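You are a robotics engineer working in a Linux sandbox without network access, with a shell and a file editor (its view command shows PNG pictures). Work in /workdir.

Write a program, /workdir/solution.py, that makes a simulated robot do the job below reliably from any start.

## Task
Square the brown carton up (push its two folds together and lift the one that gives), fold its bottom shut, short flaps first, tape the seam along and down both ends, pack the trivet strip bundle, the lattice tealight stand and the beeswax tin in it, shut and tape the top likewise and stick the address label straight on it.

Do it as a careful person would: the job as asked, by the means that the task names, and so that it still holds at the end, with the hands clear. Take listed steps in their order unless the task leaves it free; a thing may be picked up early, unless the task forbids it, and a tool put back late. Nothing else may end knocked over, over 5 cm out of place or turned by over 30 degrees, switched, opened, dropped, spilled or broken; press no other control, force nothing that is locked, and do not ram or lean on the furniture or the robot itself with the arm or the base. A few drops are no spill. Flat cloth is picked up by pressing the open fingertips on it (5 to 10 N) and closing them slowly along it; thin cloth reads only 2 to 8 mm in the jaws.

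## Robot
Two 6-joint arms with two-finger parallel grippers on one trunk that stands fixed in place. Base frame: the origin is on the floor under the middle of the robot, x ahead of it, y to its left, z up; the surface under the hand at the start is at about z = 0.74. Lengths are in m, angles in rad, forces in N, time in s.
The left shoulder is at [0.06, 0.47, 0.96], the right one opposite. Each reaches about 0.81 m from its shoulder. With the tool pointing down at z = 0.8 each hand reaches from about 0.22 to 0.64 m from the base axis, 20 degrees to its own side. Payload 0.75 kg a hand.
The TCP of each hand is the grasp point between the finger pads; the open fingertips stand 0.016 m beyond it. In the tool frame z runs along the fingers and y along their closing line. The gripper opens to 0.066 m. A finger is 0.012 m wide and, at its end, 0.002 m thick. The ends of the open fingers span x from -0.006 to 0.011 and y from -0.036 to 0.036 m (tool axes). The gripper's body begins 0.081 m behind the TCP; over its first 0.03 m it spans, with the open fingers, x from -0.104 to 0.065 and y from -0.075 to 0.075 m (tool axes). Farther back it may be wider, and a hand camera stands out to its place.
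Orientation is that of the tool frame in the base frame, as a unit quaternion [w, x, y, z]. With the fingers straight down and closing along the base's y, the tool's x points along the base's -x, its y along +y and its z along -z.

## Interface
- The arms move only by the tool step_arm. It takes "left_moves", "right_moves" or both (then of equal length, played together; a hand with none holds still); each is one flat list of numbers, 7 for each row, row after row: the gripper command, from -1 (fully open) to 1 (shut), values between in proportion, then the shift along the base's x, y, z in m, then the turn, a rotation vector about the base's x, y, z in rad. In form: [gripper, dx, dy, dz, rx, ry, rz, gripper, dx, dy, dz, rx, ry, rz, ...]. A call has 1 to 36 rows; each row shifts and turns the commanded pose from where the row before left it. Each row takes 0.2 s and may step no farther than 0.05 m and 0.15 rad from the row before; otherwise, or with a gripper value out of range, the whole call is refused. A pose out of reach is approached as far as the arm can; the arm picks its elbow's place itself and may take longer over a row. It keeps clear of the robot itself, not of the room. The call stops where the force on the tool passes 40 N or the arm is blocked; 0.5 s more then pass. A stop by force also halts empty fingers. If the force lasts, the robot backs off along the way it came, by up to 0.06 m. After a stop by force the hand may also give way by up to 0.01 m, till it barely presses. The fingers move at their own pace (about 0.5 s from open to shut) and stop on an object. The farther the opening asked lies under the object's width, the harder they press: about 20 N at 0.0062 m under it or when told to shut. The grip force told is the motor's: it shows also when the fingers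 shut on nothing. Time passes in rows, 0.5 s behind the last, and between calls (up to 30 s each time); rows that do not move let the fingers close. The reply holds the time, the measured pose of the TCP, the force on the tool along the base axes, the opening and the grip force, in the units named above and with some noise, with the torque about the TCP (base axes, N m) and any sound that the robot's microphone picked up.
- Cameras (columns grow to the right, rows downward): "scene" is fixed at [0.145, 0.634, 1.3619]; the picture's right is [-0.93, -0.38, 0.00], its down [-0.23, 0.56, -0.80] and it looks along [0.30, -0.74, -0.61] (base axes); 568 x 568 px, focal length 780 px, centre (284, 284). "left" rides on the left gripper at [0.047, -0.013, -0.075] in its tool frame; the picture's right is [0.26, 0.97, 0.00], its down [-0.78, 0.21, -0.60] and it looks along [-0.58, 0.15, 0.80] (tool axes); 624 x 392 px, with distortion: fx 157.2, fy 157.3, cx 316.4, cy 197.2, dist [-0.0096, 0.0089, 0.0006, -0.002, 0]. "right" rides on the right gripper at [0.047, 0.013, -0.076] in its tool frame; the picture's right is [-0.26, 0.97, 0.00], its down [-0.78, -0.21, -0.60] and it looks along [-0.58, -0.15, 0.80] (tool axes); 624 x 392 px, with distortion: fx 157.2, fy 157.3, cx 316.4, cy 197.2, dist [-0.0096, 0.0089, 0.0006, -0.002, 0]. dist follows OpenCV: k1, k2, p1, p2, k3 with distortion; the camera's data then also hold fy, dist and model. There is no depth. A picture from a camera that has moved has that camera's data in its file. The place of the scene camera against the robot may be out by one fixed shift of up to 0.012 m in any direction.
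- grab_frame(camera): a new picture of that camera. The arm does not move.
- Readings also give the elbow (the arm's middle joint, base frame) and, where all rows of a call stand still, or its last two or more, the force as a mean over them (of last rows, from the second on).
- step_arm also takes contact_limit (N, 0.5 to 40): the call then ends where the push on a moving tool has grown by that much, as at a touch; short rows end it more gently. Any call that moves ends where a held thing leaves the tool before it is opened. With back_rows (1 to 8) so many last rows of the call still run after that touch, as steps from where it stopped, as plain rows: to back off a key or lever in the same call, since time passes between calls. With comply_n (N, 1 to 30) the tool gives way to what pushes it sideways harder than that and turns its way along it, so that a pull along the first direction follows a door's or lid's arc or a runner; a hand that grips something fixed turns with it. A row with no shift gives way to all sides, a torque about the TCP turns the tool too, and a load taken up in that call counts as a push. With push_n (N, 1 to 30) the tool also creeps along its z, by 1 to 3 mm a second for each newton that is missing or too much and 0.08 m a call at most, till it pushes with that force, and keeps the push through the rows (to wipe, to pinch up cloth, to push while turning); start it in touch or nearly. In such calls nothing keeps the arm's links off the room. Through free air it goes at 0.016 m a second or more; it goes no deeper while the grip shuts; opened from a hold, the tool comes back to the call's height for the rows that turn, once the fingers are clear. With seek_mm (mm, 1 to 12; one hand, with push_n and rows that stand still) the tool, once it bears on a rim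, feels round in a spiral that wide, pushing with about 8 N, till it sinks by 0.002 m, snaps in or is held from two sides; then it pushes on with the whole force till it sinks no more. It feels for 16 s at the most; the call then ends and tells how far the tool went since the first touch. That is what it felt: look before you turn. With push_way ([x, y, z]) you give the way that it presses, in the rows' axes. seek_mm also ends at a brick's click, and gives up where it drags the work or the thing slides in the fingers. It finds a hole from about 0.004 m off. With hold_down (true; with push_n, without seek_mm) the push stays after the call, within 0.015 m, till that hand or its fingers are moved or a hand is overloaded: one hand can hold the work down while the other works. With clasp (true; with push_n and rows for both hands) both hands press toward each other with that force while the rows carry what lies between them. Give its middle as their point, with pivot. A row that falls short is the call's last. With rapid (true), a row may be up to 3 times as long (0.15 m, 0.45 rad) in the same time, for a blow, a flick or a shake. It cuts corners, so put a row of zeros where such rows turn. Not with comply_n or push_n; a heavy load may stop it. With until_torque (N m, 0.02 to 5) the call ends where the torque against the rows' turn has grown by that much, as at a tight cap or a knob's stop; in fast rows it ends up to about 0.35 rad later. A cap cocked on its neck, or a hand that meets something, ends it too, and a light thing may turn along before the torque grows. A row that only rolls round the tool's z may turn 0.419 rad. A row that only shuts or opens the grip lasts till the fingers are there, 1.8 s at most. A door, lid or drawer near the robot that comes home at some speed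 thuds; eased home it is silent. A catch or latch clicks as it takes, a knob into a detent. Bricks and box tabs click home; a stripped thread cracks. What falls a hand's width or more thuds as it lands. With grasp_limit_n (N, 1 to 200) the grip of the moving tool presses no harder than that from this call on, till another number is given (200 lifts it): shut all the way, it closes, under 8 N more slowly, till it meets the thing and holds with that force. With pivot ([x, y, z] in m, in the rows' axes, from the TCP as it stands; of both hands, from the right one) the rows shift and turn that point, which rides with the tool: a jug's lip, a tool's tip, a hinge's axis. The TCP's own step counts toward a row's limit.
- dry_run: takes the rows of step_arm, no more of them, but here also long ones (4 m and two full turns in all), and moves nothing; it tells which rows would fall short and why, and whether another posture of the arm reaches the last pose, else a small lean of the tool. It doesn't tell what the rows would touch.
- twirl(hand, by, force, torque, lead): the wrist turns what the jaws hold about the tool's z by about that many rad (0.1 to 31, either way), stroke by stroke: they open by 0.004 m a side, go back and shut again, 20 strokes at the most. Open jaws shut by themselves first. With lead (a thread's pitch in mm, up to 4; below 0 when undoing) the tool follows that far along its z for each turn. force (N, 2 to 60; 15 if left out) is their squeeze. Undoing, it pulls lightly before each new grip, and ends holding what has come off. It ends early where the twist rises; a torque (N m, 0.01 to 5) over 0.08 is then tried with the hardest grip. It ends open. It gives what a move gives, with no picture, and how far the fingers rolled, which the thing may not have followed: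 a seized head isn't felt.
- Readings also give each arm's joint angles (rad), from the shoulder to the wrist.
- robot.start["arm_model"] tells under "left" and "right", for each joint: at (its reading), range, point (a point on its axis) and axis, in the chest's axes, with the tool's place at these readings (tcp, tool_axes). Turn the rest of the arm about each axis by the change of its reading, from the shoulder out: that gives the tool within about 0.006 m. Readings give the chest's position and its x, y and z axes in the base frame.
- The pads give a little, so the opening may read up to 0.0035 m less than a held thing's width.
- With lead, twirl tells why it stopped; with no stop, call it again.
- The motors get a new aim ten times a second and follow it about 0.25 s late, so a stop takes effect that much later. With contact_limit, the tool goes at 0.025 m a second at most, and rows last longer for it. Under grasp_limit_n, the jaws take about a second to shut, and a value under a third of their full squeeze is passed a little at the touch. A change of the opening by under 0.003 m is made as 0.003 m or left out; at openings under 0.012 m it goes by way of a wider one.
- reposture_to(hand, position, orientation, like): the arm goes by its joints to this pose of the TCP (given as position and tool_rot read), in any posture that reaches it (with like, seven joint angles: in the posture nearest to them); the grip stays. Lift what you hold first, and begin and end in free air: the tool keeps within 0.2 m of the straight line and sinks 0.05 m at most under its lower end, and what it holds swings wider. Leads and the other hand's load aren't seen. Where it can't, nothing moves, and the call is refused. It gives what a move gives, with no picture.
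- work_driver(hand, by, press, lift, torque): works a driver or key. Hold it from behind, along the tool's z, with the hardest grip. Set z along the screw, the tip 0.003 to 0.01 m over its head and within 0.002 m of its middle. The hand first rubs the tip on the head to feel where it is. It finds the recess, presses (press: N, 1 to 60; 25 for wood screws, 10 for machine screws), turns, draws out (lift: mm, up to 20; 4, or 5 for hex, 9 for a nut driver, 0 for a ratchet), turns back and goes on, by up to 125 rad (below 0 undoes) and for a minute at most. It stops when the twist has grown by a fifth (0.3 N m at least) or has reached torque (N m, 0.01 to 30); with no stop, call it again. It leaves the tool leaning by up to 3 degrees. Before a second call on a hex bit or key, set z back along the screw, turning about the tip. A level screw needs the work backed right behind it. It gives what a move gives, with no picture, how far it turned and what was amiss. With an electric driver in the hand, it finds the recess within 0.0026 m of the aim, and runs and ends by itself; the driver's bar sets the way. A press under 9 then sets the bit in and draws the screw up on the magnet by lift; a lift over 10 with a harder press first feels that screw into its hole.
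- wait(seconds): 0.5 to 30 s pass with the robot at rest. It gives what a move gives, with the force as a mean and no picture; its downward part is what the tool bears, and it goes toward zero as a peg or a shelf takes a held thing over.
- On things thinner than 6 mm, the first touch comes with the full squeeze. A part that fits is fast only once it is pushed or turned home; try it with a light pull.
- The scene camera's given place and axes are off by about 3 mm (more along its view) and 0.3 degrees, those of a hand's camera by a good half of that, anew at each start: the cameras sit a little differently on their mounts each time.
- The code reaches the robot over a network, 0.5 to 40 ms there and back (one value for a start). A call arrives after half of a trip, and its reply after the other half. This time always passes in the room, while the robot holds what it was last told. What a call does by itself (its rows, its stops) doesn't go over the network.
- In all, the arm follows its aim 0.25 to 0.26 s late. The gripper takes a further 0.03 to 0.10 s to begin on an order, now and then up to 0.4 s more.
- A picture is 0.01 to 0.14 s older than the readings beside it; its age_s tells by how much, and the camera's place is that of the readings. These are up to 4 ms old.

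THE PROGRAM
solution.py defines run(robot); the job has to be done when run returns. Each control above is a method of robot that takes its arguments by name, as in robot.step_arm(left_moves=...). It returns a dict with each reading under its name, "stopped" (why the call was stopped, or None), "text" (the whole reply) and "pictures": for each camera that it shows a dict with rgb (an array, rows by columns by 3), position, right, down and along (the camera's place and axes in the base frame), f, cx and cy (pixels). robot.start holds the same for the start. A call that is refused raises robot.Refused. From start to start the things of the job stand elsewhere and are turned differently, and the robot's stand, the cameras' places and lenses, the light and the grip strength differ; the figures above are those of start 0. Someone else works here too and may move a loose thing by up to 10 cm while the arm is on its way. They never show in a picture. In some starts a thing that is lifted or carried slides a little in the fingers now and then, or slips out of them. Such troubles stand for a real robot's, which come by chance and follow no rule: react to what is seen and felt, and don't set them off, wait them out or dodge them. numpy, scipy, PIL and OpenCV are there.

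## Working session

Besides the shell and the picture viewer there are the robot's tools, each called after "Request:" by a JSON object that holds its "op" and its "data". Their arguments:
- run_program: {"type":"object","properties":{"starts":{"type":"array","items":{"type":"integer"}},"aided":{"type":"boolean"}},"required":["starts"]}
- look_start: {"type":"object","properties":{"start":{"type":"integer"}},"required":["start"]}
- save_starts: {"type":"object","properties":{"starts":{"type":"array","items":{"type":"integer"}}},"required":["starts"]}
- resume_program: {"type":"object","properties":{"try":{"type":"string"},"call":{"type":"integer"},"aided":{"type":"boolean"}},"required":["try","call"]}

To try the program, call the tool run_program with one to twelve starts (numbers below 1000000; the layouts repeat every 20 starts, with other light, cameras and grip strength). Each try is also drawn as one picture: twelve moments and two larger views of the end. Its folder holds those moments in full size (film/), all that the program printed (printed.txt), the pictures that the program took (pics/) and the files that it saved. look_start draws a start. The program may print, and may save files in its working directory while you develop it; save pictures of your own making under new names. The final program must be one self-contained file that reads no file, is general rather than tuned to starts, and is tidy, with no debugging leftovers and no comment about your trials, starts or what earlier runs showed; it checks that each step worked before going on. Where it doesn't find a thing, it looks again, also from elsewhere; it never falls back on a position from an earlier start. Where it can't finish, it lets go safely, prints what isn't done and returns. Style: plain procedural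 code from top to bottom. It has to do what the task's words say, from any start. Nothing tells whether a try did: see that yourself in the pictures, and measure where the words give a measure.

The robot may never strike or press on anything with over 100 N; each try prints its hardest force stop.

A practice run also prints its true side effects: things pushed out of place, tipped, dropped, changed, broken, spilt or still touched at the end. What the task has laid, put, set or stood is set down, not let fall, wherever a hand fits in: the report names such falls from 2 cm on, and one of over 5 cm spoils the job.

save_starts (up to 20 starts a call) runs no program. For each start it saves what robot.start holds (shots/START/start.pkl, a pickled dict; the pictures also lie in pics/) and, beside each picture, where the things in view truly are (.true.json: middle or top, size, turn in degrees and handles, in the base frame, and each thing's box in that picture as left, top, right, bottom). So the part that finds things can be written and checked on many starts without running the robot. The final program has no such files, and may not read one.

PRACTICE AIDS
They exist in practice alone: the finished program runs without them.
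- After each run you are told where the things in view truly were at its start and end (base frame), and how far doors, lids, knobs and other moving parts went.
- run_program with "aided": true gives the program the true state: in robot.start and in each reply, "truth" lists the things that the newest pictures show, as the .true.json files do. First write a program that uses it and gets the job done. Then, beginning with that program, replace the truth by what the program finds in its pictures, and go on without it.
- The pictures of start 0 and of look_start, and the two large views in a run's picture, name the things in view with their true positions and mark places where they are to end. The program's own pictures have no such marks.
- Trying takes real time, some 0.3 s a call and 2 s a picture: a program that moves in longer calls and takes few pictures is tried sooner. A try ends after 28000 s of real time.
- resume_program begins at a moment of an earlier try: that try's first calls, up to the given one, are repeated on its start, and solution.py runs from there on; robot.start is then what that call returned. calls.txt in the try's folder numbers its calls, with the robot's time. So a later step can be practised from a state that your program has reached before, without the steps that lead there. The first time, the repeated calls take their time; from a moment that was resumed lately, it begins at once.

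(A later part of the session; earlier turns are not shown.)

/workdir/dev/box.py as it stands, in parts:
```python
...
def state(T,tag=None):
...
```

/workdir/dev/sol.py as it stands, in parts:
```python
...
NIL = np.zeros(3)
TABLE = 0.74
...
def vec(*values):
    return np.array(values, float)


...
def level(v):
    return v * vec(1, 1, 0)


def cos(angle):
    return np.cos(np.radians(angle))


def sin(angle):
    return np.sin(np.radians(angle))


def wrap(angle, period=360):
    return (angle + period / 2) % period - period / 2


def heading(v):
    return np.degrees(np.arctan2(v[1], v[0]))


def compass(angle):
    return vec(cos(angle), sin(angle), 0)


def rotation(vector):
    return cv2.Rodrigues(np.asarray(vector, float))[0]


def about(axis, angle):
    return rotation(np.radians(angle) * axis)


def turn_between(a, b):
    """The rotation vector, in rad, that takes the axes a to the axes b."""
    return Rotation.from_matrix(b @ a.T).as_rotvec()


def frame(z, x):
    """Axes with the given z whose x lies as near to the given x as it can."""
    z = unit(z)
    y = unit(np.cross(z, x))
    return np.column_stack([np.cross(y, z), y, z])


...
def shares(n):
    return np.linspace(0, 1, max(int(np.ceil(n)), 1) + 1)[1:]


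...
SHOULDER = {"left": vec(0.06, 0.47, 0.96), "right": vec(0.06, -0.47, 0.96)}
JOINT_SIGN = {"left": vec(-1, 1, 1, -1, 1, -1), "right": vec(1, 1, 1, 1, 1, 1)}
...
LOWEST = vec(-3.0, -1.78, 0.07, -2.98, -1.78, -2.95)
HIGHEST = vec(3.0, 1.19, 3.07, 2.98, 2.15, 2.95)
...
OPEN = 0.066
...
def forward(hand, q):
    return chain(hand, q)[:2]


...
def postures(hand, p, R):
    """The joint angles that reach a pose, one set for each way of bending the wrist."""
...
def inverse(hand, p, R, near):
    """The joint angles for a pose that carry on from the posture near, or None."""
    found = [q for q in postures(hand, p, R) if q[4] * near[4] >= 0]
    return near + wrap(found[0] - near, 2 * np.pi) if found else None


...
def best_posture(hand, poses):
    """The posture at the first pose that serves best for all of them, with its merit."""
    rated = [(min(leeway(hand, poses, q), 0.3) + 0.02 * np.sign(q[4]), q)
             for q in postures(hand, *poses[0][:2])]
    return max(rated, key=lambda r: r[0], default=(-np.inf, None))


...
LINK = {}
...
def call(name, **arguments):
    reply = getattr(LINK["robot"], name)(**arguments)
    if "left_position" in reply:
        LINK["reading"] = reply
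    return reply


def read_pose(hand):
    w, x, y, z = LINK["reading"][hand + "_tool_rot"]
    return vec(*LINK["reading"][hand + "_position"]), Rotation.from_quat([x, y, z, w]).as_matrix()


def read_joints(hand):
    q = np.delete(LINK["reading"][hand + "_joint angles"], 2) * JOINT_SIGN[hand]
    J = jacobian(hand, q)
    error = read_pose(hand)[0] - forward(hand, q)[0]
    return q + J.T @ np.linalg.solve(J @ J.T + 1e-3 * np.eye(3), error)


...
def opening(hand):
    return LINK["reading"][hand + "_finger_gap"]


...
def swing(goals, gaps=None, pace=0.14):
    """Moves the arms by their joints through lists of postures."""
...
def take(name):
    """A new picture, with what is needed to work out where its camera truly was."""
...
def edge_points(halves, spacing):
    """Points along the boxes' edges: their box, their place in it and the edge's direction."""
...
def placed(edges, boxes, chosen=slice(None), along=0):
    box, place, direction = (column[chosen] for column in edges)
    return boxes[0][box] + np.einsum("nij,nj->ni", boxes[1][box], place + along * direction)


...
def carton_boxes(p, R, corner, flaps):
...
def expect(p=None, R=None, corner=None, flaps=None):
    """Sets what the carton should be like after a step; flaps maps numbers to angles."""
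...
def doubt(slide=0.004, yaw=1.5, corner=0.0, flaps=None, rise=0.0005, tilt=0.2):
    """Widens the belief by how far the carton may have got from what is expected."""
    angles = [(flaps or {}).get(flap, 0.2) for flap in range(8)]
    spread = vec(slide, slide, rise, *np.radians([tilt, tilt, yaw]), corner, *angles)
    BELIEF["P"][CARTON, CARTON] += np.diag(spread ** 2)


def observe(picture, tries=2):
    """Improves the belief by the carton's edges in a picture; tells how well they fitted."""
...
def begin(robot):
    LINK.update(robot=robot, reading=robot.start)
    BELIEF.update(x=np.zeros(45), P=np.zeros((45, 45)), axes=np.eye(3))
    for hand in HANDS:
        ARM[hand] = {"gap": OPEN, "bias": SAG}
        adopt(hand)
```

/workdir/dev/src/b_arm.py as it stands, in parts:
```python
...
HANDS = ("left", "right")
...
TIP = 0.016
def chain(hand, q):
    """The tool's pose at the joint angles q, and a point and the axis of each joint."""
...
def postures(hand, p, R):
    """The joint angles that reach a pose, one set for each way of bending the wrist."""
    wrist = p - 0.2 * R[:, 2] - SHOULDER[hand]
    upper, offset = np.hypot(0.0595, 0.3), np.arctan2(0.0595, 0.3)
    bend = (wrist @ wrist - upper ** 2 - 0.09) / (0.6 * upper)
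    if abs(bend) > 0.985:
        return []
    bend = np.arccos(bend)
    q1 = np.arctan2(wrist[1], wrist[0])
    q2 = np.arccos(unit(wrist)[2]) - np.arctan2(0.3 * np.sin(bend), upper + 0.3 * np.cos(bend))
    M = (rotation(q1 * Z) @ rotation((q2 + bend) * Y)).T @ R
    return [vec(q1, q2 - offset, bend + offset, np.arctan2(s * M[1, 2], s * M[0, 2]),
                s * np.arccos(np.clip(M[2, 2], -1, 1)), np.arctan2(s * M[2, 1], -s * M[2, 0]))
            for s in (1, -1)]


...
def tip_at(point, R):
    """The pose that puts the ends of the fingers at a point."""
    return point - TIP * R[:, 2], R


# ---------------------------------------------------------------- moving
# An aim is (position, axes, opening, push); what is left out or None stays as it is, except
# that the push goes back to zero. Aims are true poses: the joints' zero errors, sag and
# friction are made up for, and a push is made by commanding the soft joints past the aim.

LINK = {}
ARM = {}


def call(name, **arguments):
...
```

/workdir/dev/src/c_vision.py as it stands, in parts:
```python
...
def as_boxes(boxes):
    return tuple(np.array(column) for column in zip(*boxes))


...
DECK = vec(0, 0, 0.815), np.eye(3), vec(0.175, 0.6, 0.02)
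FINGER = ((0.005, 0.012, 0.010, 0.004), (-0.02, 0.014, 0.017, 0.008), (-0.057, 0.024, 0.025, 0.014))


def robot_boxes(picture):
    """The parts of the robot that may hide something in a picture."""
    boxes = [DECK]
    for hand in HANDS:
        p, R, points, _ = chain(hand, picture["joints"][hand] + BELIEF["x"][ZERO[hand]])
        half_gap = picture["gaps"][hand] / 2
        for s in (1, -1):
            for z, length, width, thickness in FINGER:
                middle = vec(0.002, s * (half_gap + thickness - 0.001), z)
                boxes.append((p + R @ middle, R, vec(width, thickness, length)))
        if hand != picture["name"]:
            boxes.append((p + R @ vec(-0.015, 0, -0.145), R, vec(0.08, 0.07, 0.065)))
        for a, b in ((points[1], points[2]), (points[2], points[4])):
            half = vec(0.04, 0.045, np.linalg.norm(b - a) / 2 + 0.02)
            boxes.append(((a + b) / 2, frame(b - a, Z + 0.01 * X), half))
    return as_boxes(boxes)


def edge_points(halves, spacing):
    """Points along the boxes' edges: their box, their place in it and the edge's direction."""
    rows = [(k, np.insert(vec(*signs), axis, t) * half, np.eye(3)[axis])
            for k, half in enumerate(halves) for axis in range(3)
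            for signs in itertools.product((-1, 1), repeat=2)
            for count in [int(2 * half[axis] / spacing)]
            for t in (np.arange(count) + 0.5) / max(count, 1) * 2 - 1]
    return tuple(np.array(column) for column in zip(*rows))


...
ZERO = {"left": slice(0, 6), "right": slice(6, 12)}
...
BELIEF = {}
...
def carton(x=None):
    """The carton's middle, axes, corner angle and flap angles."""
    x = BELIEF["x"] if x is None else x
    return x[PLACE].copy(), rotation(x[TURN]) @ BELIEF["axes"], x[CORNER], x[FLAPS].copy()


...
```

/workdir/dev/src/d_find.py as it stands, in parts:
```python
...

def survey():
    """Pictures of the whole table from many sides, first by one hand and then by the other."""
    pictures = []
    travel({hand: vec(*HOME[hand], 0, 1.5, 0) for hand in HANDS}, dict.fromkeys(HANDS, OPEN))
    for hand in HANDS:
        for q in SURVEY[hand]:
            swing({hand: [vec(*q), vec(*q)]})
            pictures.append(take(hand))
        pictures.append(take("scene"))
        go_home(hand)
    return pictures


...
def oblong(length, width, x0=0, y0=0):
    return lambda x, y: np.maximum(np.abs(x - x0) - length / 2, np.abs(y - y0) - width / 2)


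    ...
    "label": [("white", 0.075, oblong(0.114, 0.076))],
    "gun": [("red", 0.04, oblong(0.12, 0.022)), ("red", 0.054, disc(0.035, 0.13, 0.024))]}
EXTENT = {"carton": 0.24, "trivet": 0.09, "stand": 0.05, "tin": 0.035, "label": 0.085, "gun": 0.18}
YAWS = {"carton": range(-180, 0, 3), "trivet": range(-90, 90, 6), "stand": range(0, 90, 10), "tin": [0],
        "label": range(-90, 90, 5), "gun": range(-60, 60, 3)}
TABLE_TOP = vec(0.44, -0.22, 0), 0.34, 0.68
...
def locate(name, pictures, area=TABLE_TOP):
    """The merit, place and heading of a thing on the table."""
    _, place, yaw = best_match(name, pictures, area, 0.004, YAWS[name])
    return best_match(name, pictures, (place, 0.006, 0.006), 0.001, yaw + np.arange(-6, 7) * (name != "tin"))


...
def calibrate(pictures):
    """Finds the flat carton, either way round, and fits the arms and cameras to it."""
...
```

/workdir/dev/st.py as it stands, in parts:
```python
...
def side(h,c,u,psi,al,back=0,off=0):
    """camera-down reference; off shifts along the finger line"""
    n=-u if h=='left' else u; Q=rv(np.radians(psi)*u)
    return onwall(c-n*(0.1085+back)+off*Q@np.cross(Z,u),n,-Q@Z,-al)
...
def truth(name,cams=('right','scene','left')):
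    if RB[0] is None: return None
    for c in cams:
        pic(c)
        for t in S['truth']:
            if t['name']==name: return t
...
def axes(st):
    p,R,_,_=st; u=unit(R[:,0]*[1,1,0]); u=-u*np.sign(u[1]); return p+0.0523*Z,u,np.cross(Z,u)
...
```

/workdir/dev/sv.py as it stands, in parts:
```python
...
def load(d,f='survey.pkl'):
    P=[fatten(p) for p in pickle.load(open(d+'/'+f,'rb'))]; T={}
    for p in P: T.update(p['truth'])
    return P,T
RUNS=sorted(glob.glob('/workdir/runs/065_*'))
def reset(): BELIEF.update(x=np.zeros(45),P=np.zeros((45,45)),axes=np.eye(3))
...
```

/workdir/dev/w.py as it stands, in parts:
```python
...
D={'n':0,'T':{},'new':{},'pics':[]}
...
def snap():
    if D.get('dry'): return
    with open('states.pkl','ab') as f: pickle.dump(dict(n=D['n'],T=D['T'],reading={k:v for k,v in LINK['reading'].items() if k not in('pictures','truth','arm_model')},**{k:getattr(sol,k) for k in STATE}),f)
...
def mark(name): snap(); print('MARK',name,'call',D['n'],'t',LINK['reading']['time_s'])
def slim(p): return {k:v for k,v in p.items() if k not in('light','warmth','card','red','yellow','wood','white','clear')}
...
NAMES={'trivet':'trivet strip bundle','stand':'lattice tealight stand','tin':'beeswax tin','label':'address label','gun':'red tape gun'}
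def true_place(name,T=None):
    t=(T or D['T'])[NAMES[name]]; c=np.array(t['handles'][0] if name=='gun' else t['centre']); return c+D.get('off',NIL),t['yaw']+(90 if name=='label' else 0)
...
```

View /tmp/m.png

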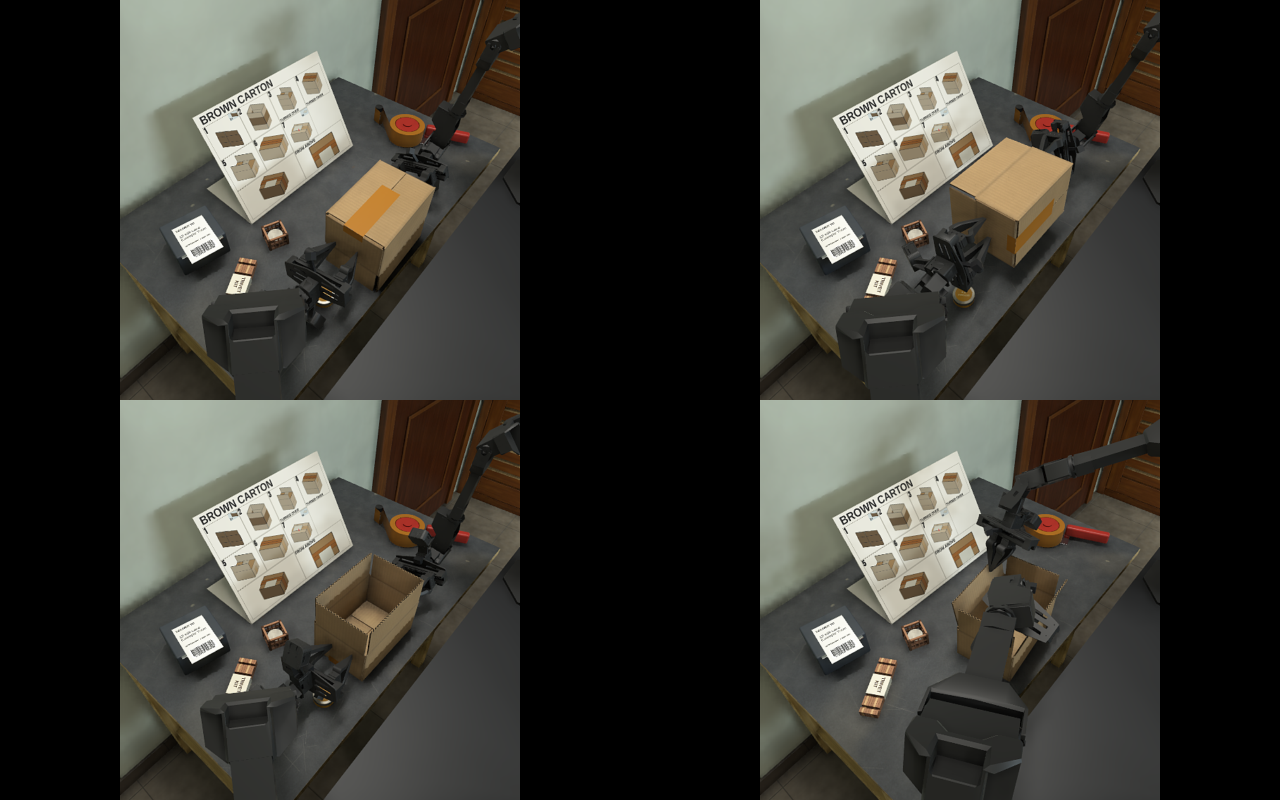

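```bash
cd /workdir
python3 - <<'E'
s=open('dev/src/b_arm.py').read()
s=s.replace("if abs(bend) > 0.985:","if abs(bend) > 0.95:")
s=s.replace('''    return point - TIP * R[:, 2], R

''','''    return point - TIP * R[:, 2], R


def touching(point, inward, side, lean):
    """The pose that sets the open fingertips on a face, with the camera toward one side.

    A positive lean takes the wrist toward that side too.
    """
    R = frame(cos(lean) * inward - sin(lean) * side, side)
    return point - R @ vec(np.clip(0.0025 + 0.001 * lean, -0.006, 0.011), 0, TIP), R

''')
open('dev/src/b_arm.py','w').write(s)
s=open('dev/src/c_vision.py').read()
a=s.index('def robot_boxes'); b=s.index('def edge_points')
s=s[:a]+'''def hand_boxes(gap):
    """The fingers and the body of a gripper, in its tool's axes."""
    fingers = [(vec(0.002, s * (gap / 2 + thickness - 0.001), z), vec(width, thickness, length))
               for s in (1, -1) for z, length, width, thickness in FINGER]
    return [(middle, np.eye(3), half) for middle, half in fingers + BODY]


def moved(boxes, p, R):
    return [(p + R @ middle, R @ axes, half) for middle, axes, half in boxes]


def robot_boxes(picture):
    """The parts of the robot that may hide something in a picture."""
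    boxes = [DECK]
    for hand in HANDS:
        p, R, points, _ = chain(hand, picture["joints"][hand] + BELIEF["x"][ZERO[hand]])
        parts = hand_boxes(picture["gaps"][hand])
        boxes += moved(parts[:6] if hand == picture["name"] else parts, p, R)
        for a, b in ((points[1], points[2]), (points[2], points[4])):
            half = vec(0.04, 0.045, np.linalg.norm(b - a) / 2 + 0.02)
            boxes.append(((a + b) / 2, frame(b - a, Z + 0.01 * X), half))
    return as_boxes(boxes)


'''+s[b:]
s=s.replace('''FINGER = ((0.005, 0.012, 0.010, 0.004), (-0.02, 0.014, 0.017, 0.008), (-0.057, 0.024, 0.025, 0.014))
''','''FINGER = ((0.004, 0.012, 0.010, 0.0035), (-0.021, 0.013, 0.017, 0.0075), (-0.057, 0.024, 0.025, 0.012))
BODY = [(vec(0, 0, -0.098), vec(0.022, 0.075, 0.017)), (vec(0.045, 0, -0.1), vec(0.02, 0.035, 0.022)),
        (vec(-0.05, 0, -0.135), vec(0.054, 0.035, 0.03)), (vec(0, 0, -0.165), vec(0.04, 0.04, 0.05))]
''')
open('dev/src/c_vision.py','w').write(s)
s=open('dev/src/d_find.py').read()
s=s.replace('''    "gun": [("red", 0.04''','''    "leaflet": [("white", 0.005, oblong(0.03, 0.42, 0.015))],
    "gun": [("red", 0.04''')
s=s.replace('''"label": 0.085, "gun": 0.18}''','''"label": 0.085,
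          "leaflet": 0.24, "gun": 0.18}''')
s=s.replace('''"label": range(-90, 90, 5), "gun"''','''"label": range(-90, 90, 5), "leaflet": range(-30, 30, 3), "gun"''')
open('dev/src/d_find.py','w').write(s)
E
dev/build; cat > /tmp/t8.py <<'E'
import sys; sys.path.insert(0,'/workdir/dev')
from sv import *
import box
for d in RUNS:
    reset(); P,T=load(d); BELIEF.update(pickle.load(open(d+'/belief.pkl','rb')))
    p,R,_,_=box.state(T); off=level(carton()[0]-p); t=T['leaflet']
    m,c,y=locate('leaflet',P); a=level(np.array(t['centre']))+off-0.0965*compass(t['yaw']+90); print(d[-2:],round(m,2),((c-a)@about(Z,y)*1000).round(),wrap(y-t['yaw']-90),t['size'],a.round(2))
E
python3 /tmp/t8.py
```

```text
20 0.54 [-2. -1.  0.] 1.0 [0.42, 0.193, 0.265] [ 0.56 -0.18  0.  ]
21 0.5 [-4. -3.  0.] 0.0 [0.42, 0.193, 0.265] [ 0.47 -0.26  0.  ]
23 0.55 [-3. -2.  0.] 0.0 [0.42, 0.193, 0.265] [ 0.61 -0.19  0.  ]
24 0.53 [-4.  1.  0.] 0.0 [0.42, 0.193, 0.265] [ 0.65 -0.27  0.  ]Traceback (most recent call last):
  File "/tmp/t8.py", line 6, in <module>
    p,R,_,_=box.state(T); off=level(carton()[0]-p); t=T['leaflet']
                                                      ~^^^^^^^^^^^
KeyError: 'leaflet'
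```

```bash
cd /workdir; cat >> dev/src/d_find.py <<'E'
THING = {}
SURE = {"trivet": 0.5, "stand": 0.3, "tin": 0.4, "label": 0.55, "leaflet": 0.3, "gun": 0.45}


def find_everything():
    """Calibrates and notes where each thing is; looks round again if something is missing."""
    pictures = []
    for turn in (0, 0.15):
        pictures += survey(turn)
        if calibrate(pictures):
            found = {name: locate(name, pictures) for name in SURE}
            THING.update({name: seen[1:] for name, seen in found.items() if seen[0] > SURE[name]})
            if len(THING) == len(SURE):
                return
    raise RuntimeError(f"found only {list(THING)}")


def look(*cameras, **doubts):
    """Brings the belief about the carton up to date, searching wider if it is not in place."""
    pictures = [take(camera) for camera in cameras or HANDS]
    doubt(**doubts)
    for _ in range(3):
        if sum(observe(picture) for picture in pictures):
            return pictures
        doubt(0.025, 8)
    raise RuntimeError("the carton is not to be seen where it should be")


E
python3 - <<'E'
s=open('/workdir/dev/src/d_find.py').read()
s=s.replace('def survey():','def survey(turn):').replace("swing({hand: [vec(*q), vec(*q)]})","swing({hand: [vec(*q) + vec(0, 0, 0, turn, 0, 0)] * 2})")
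open('/workdir/dev/src/d_find.py','w').write(s)
E
cat > dev/src/e_carry.py <<'E'
# ---------------------------------------------------------------- carrying the goods

GOODS = {"trivet": vec(0.14, 0.042, 0.019), "stand": vec(0.052, 0.052, 0.04), "tin": vec(0.05, 0.05, 0.02)}
GRIP_HEIGHT = {"trivet": 0.021, "stand": 0.036, "tin": 0.021}
SYMMETRY = {"trivet": 180, "stand": 90, "tin": 30}
LEANS = (0, 10, -10, 20, -20, 30, -30, 40, -40)


def block(middle, size):
    """A box that stands on the point middle."""
    return middle + size[2] / 2 * Z, np.eye(3), size / 2


def body(name, place, yaw):
    """The boxes of a thing. Its place is on the floor under it, the table's height being 0."""
    if name == "label":
        yaw, parts = wrap(yaw, 180), [block(0.015 * X, vec(0.146, 0.12, 0.076))]
    elif name == "gun":
        parts = [block(NIL, vec(0.13, 0.03, 0.044)), block(vec(0.125, 0.024, 0), vec(0.12, 0.11, 0.058)),
                 block(vec(0.21, -0.02, 0), vec(0.08, 0.055, 0.058))]
    elif name == "leaflet":
        parts = [(vec(0.097 + s * 0.046, 0, 0.133), about(Y, -20 * s), vec(0.003, 0.21, 0.141)) for s in (1, -1)]
    else:
        parts = [block(NIL, GOODS[name] * (vec(0.9, 0.9, 1) if name == "tin" else 1))]
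    return moved(parts, place + TABLE * Z, about(Z, yaw))


def obstacles(*but):
    boxes = [DECK] + [box for name in THING if name not in but for box in body(name, *THING[name])]
    return as_boxes(boxes + ([] if "carton" in but else list(zip(*carton_boxes(*carton())))))


def outline(boxes):
    boxes = as_boxes(boxes)
    return placed(edge_points(np.maximum(boxes[2], 0.005), 0.01), boxes)


def clearance(points, boxes):
    """How near the points come to the boxes."""
    beyond = np.abs((points - boxes[0][:, None]) @ boxes[1]) - boxes[2][:, None]
    return (np.linalg.norm(np.maximum(beyond, 0), axis=-1) + np.minimum(beyond.max(-1), 0)).min()


def hand_room(p, R, boxes, points=outline(hand_boxes(OPEN))):
    points = points @ R.T + p
    near = np.linalg.norm(np.maximum(np.abs(((p - boxes[0])[:, None] @ boxes[1])[:, 0]) - boxes[2], 0), axis=1) < 0.2
    return clearance(points, [column[near] for column in boxes]) if near.any() else 0.1


def grasps(hand, name, place, yaw, lean, boxes):
    """The poses, with their room, in which a hand can hold a good at a place."""
    found = []
    for way in yaw + np.arange(0, 360, SYMMETRY[name]):
        R = frame(sin(lean) * compass(way) - cos(lean) * Z, compass(way))
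        p = place + (TABLE + GRIP_HEIGHT[name]) * Z - 0.0025 * R[:, 0]
        if postures(hand, p + 0.07 * Z, R) and postures(hand, p, R):
            found.append((hand_room(p, R, boxes), p, R))
    return sorted((g for g in found if g[0] > 0.003), key=lambda g: -g[0])


def carry_path(start, end, height, turn):
    """Up from one grasp, across at a height while turning about the upright, and down to the other."""
    first, last = start[0] + 0.07 * Z, end[0] + 0.07 * Z
    across = []
    for t in shares(max(10, abs(turn) / 7)):
        p = first + t * (last - first)
        p[2] += np.interp(t, (0, 0.15, 0.85, 1), (0, 1, 1, 0)) * max(height - p[2], 0)
        across.append((first + np.interp(t, (0.15, 0.85), (0, 1)) * level(last - first) + (p[2] - first[2]) * Z,
                       about(Z, t * turn) @ start[1]))
    return [(first, start[1]), start, (first, start[1]), *across, end]


def plan_carry(name, targets, height):
    """The best way found of taking a good to one of the targets, which come in order of merit."""
    boxes = obstacles(name)
    picks = {(hand, lean): grasps(hand, name, *THING[name], lean, boxes) for hand in HANDS for lean in LEANS}
    best = (0.003, None)
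    for rank, target in enumerate(targets):
        for (hand, lean), starts in picks.items():
            ceiling = 0.016 - 0.0001 * abs(lean) - 0.0002 * rank
            ends = grasps(hand, name, *target, lean, boxes) if starts and ceiling > best[0] else []
            for (room, *start), (other, *end) in itertools.product(starts[:4], ends[:4]):
                merit = ceiling - max(0.016 - min(room, other), 0) * ceiling / 0.016
                turn = wrap(heading(end[1][:, 1]) - heading(start[1][:, 1]))
                for turn in (turn, turn - 360 * np.sign(turn)):
                    if merit > best[0] and abs(turn) < 230:
                        path = carry_path(start, end, height, turn)
                        if best_posture(hand, path)[0] > 0.08:
                            best = merit, (hand, path, (target[0], THING[name][1] + turn))
    return best[1]


E
cat > dev/dry.py <<'E'
"""kinematic stand-in for the robot"""
from w import *
import w, json
class Fake:
    def __init__(s,n):
        s.start=pickle.load(open(f'/workdir/shots/{n}/start.pkl','rb')); LINK['reading']=s.start; s.q={h:read_joints(h) for h in HANDS}; s.c={h:forward(h,s.q[h]) for h in HANDS}; s.g={h:OPEN for h in HANDS}; s.t=0; s.log=[]
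    def reply(s):
        r=dict(stopped=None,text='',time_s=s.t)
        for h in HANDS:
            p,R=forward(h,s.q[h]); r.update({h+'_position':p,h+'_tool_rot':np.roll(Rotation.from_matrix(R).as_quat(),1),h+'_joint angles':np.insert(s.q[h]*JOINT_SIGN[h],2,0),h+'_finger_gap':s.g[h],h+'_force':NIL})
        return r
    def step_arm(s,**k):
        s.t+=0.5+0.2*max(len(k.get(h+'_moves',[]))//7 for h in HANDS)
        for h in HANDS:
            for r in np.reshape(k.get(h+'_moves',[]),(-1,7)):
                s.c[h]=s.c[h][0]+r[1:4],rotation(r[4:])@s.c[h][1]; q=inverse(h,*s.c[h],s.q[h]); s.g[h]=(1-r[0])/2*OPEN
                if q is not None: s.q[h]=q
                if BELIEF.get('x') is not None and THING:
                    a=hand_room(*forward(h,s.q[h]),obstacles('carton',*D.get('ignore',())),outline(hand_boxes(s.g[h])) if 0 else HP)
                    s.log.append((D.get('stage'),h,a,min(*(s.q[h]-LOWEST),*(HIGHEST-s.q[h])),np.linalg.norm(chain(h,s.q[h])[2][4]-SHOULDER[h]),(HP@forward(h,s.q[h])[1].T)[:,2].min()+forward(h,s.q[h])[0][2]))
        return s.reply()
    def reposture_to(s,hand,position,orientation,like):
        s.q[hand]=np.delete(like,2)*JOINT_SIGN[hand]; s.c[hand]=forward(hand,s.q[hand]); return s.reply()
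    def wait(s,seconds): s.t+=seconds; return s.reply()
HP=outline(hand_boxes(0.05))
def layout(n):
    T={}
    for f in glob.glob(f'/workdir/shots/{n}/pics/*.true.json'): T.update({t['name']:t for t in json.load(open(f))['things']})
    for d in glob.glob('/workdir/runs/*/truth.pkl'):
        if int(d.split('start')[1].split('/')[0])%20==n: T={**pickle.load(open(d,'rb')),**T}
    return T
def setup(n):
    D['dry']=1; sol.SAG=np.zeros(6); sol.FRICTION=np.zeros(6); sol.STIFFNESS=vec(80,160,160,50,80,20)*1e4; r=Fake(n); THING.clear(); begin(r); T=layout(n); D['off']=NIL
    p,R,th,_=box.state(T); expect(p,R,2)
    for k in NAMES: c,y=true_place(k,T); THING[k]=level(c),y
    t=T.get('leaflet',dict(centre=[0.7,-0.2,0],yaw=-90)); THING['leaflet']=level(np.array(t['centre']))-0.0965*compass(t['yaw']+90),t['yaw']+90
    sol.take=lambda c:None; sol.observe=lambda p:100; sol.locate=lambda name,*a,**k:(1,*THING[name])
    return r
E
dev/build; python3 - <<'E'
import sys,glob,pickle; sys.path.insert(0,'/workdir/dev')
from dry import *
for d in glob.glob('/workdir/runs/065_*'):
    T={}
    for p in pickle.load(open(d+'/survey.pkl','rb')): T.update(p['truth'])
    pickle.dump(T,open(d+'/truth.pkl','wb'))
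for n in range(20):
    T=layout(n); print(n,[k for k in [*NAMES.values(),'leaflet','brown carton'] if k not in T],end=' ')
E
```

```text
0 [] 1 [] 2 ['red tape gun'] 3 [] 4 [] 5 ['red tape gun', 'leaflet'] 6 ['leaflet'] 7 ['leaflet'] 8 [] 9 ['red tape gun', 'leaflet'] 10 [] 11 [] 12 ['red tape gun'] 13 ['red tape gun', 'leaflet'] 14 [] 15 ['red tape gun', 'leaflet'] 16 [] 17 [] 18 ['red tape gun', 'leaflet'] 19 ['red tape gun'] 
```

```bash
cd /workdir; ls dev/src; wc -l dev/src/*; tail -32 dev/src/d_find.py; ls runs | tail -3; grep -l "tape gun" runs/0*_start*/printed.txt | head -3
```

```text
a_geometry.py
b_arm.py
c_vision.py
d_find.py
e_carry.py
z_run.py
   81 dev/src/a_geometry.py
  312 dev/src/b_arm.py
  326 dev/src/c_vision.py
  149 dev/src/d_find.py
   92 dev/src/e_carry.py
    6 dev/src/z_run.py
  966 total
    BELIEF.update(belief)
    return fitted >= 7


THING = {}
SURE = {"trivet": 0.5, "stand": 0.3, "tin": 0.4, "label": 0.55, "leaflet": 0.3, "gun": 0.45}


def find_everything():
    """Calibrates and notes where each thing is; looks round again if something is missing."""
    pictures = []
    for turn in (0, 0.15):
        pictures += survey(turn)
        if calibrate(pictures):
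            found = {name: locate(name, pictures) for name in SURE}
            THING.update({name: seen[1:] for name, seen in found.items() if seen[0] > SURE[name]})
            if len(THING) == len(SURE):
                return
    raise RuntimeError(f"found only {list(THING)}")


def look(*cameras, **doubts):
    """Brings the belief about the carton up to date, searching wider if it is not in place."""
    pictures = [take(camera) for camera in cameras or HANDS]
    doubt(**doubts)
    for _ in range(3):
        if sum(observe(picture) for picture in pictures):
            return pictures
        doubt(0.025, 8)
    raise RuntimeError("the carton is not to be seen where it should be")


065_start34
065_start36
065_start37
runs/002_start0/printed.txt
runs/010_start8/printed.txt
runs/011_start8/printed.txt
```

```bash
cd /workdir; cat >> dev/w.py <<'E'
def to_robot(p,R=None):
    Q,t=D['T'].get('frame',(np.eye(3),NIL)); return Q@p+t if R is None else (Q@p+t,Q@R)
def true_place(name,T=None):
    t=(T or D['T'])[NAMES[name]]; c=np.array(t['handles'][0] if name=='gun' else t['centre']); return to_robot(c),t['yaw']+(90 if name=='label' else 0)+heading(D['T'].get('frame',(np.eye(3),))[0][:,0])
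def align():
    D['T'].pop('frame',None); N=[n for n in NAMES if NAMES[n] in D['T']]
    a=level(np.array([true_place(n)[0] for n in N]+[box.state(D['T'])[0]]*3)); b=level(np.array([THING[n][0] for n in N]+[carton()[0]]*3)); A,B=a-a.mean(0),b-b.mean(0)
    Q=about(Z,np.degrees(np.arctan2(np.cross(A,B)[:,2].sum(),(A*B).sum()))); D['T']['frame']=Q,b.mean(0)-Q@a.mean(0)
    print('align',(D['T']['frame'][1]*1000).round(),round(heading(Q[:,0]),1),'worst',np.abs(A@Q.T-B).max().round(4))
FL=[f'{n} {e} flap' for e in('top','bottom') for n in box.WALLS]
def truth(T=None):
    p,R,th,ang=box.state(T or D['T']); return (*to_robot(p,R),th,np.array([ang.get(k,np.nan) for k in FL]))
def compare(tag,T):
    p,R,c,f=carton(); s='%s n=%d (%.3f %.3f %.3f) yaw %.0f c %.0f f %s'%(tag,D['n'],*p,heading(R[:,0]),c,' '.join('%.0f'%a for a in f))
    try:
        q,Q,th,g=truth(T); e=(p-q)*1000; a=np.degrees(np.linalg.norm(turn_between(R,Q))); s+=' | err %.0f %.0f %.0f a %.1f c %.0f'%(*e,a,c-th)+''.join(' f%d=%.0f'%(i,g[i]) for i in range(8) if abs(f[i]-g[i])>5)
    except Exception as e: s+=' | no truth'
    print(s)
_look=sol.look
def dlook(*cams,**kw):
    if D.get('dry'): return []
    B={k:v.copy() for k,v in BELIEF.items()}; got=[]; tk=sol.take; sol.take=lambda c:(got.append(tk(c)),got[-1])[1]
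    try: return _look(*cams,**kw)
    finally:
        sol.take=tk; T={}
        for p in got: T.update(p['truth'])
        tag=sys._getframe(1).f_code.co_name
        with open('looks.pkl','ab') as f: pickle.dump(dict(tag=tag,n=D['n'],B=B,kw=kw,pics=[slim(p) for p in got],T=T,frame=D['T'].get('frame')),f)
        if D.get('loud',1): compare(tag,T)
        snap()
sol.look=look=dlook
E
cat > solution.py <<'E'
import sys; sys.path.insert(0,'/workdir/dev')
from w import *
@guard
def run(robot):
    begin(robot); sv=sol.survey
    def s(t): P=sv(t); pickle.dump([slim(p) for p in P],open('survey.pkl','wb')); pickle.dump(D['T'],open('truth.pkl','wb')); return P
    sol.survey=s
    find_everything(); align(); mark('found')
E
sed -i 's/D\[.off.\]=NIL/D["T"]={}/' dev/dry.py; dev/build
```

```text
(no output)
```

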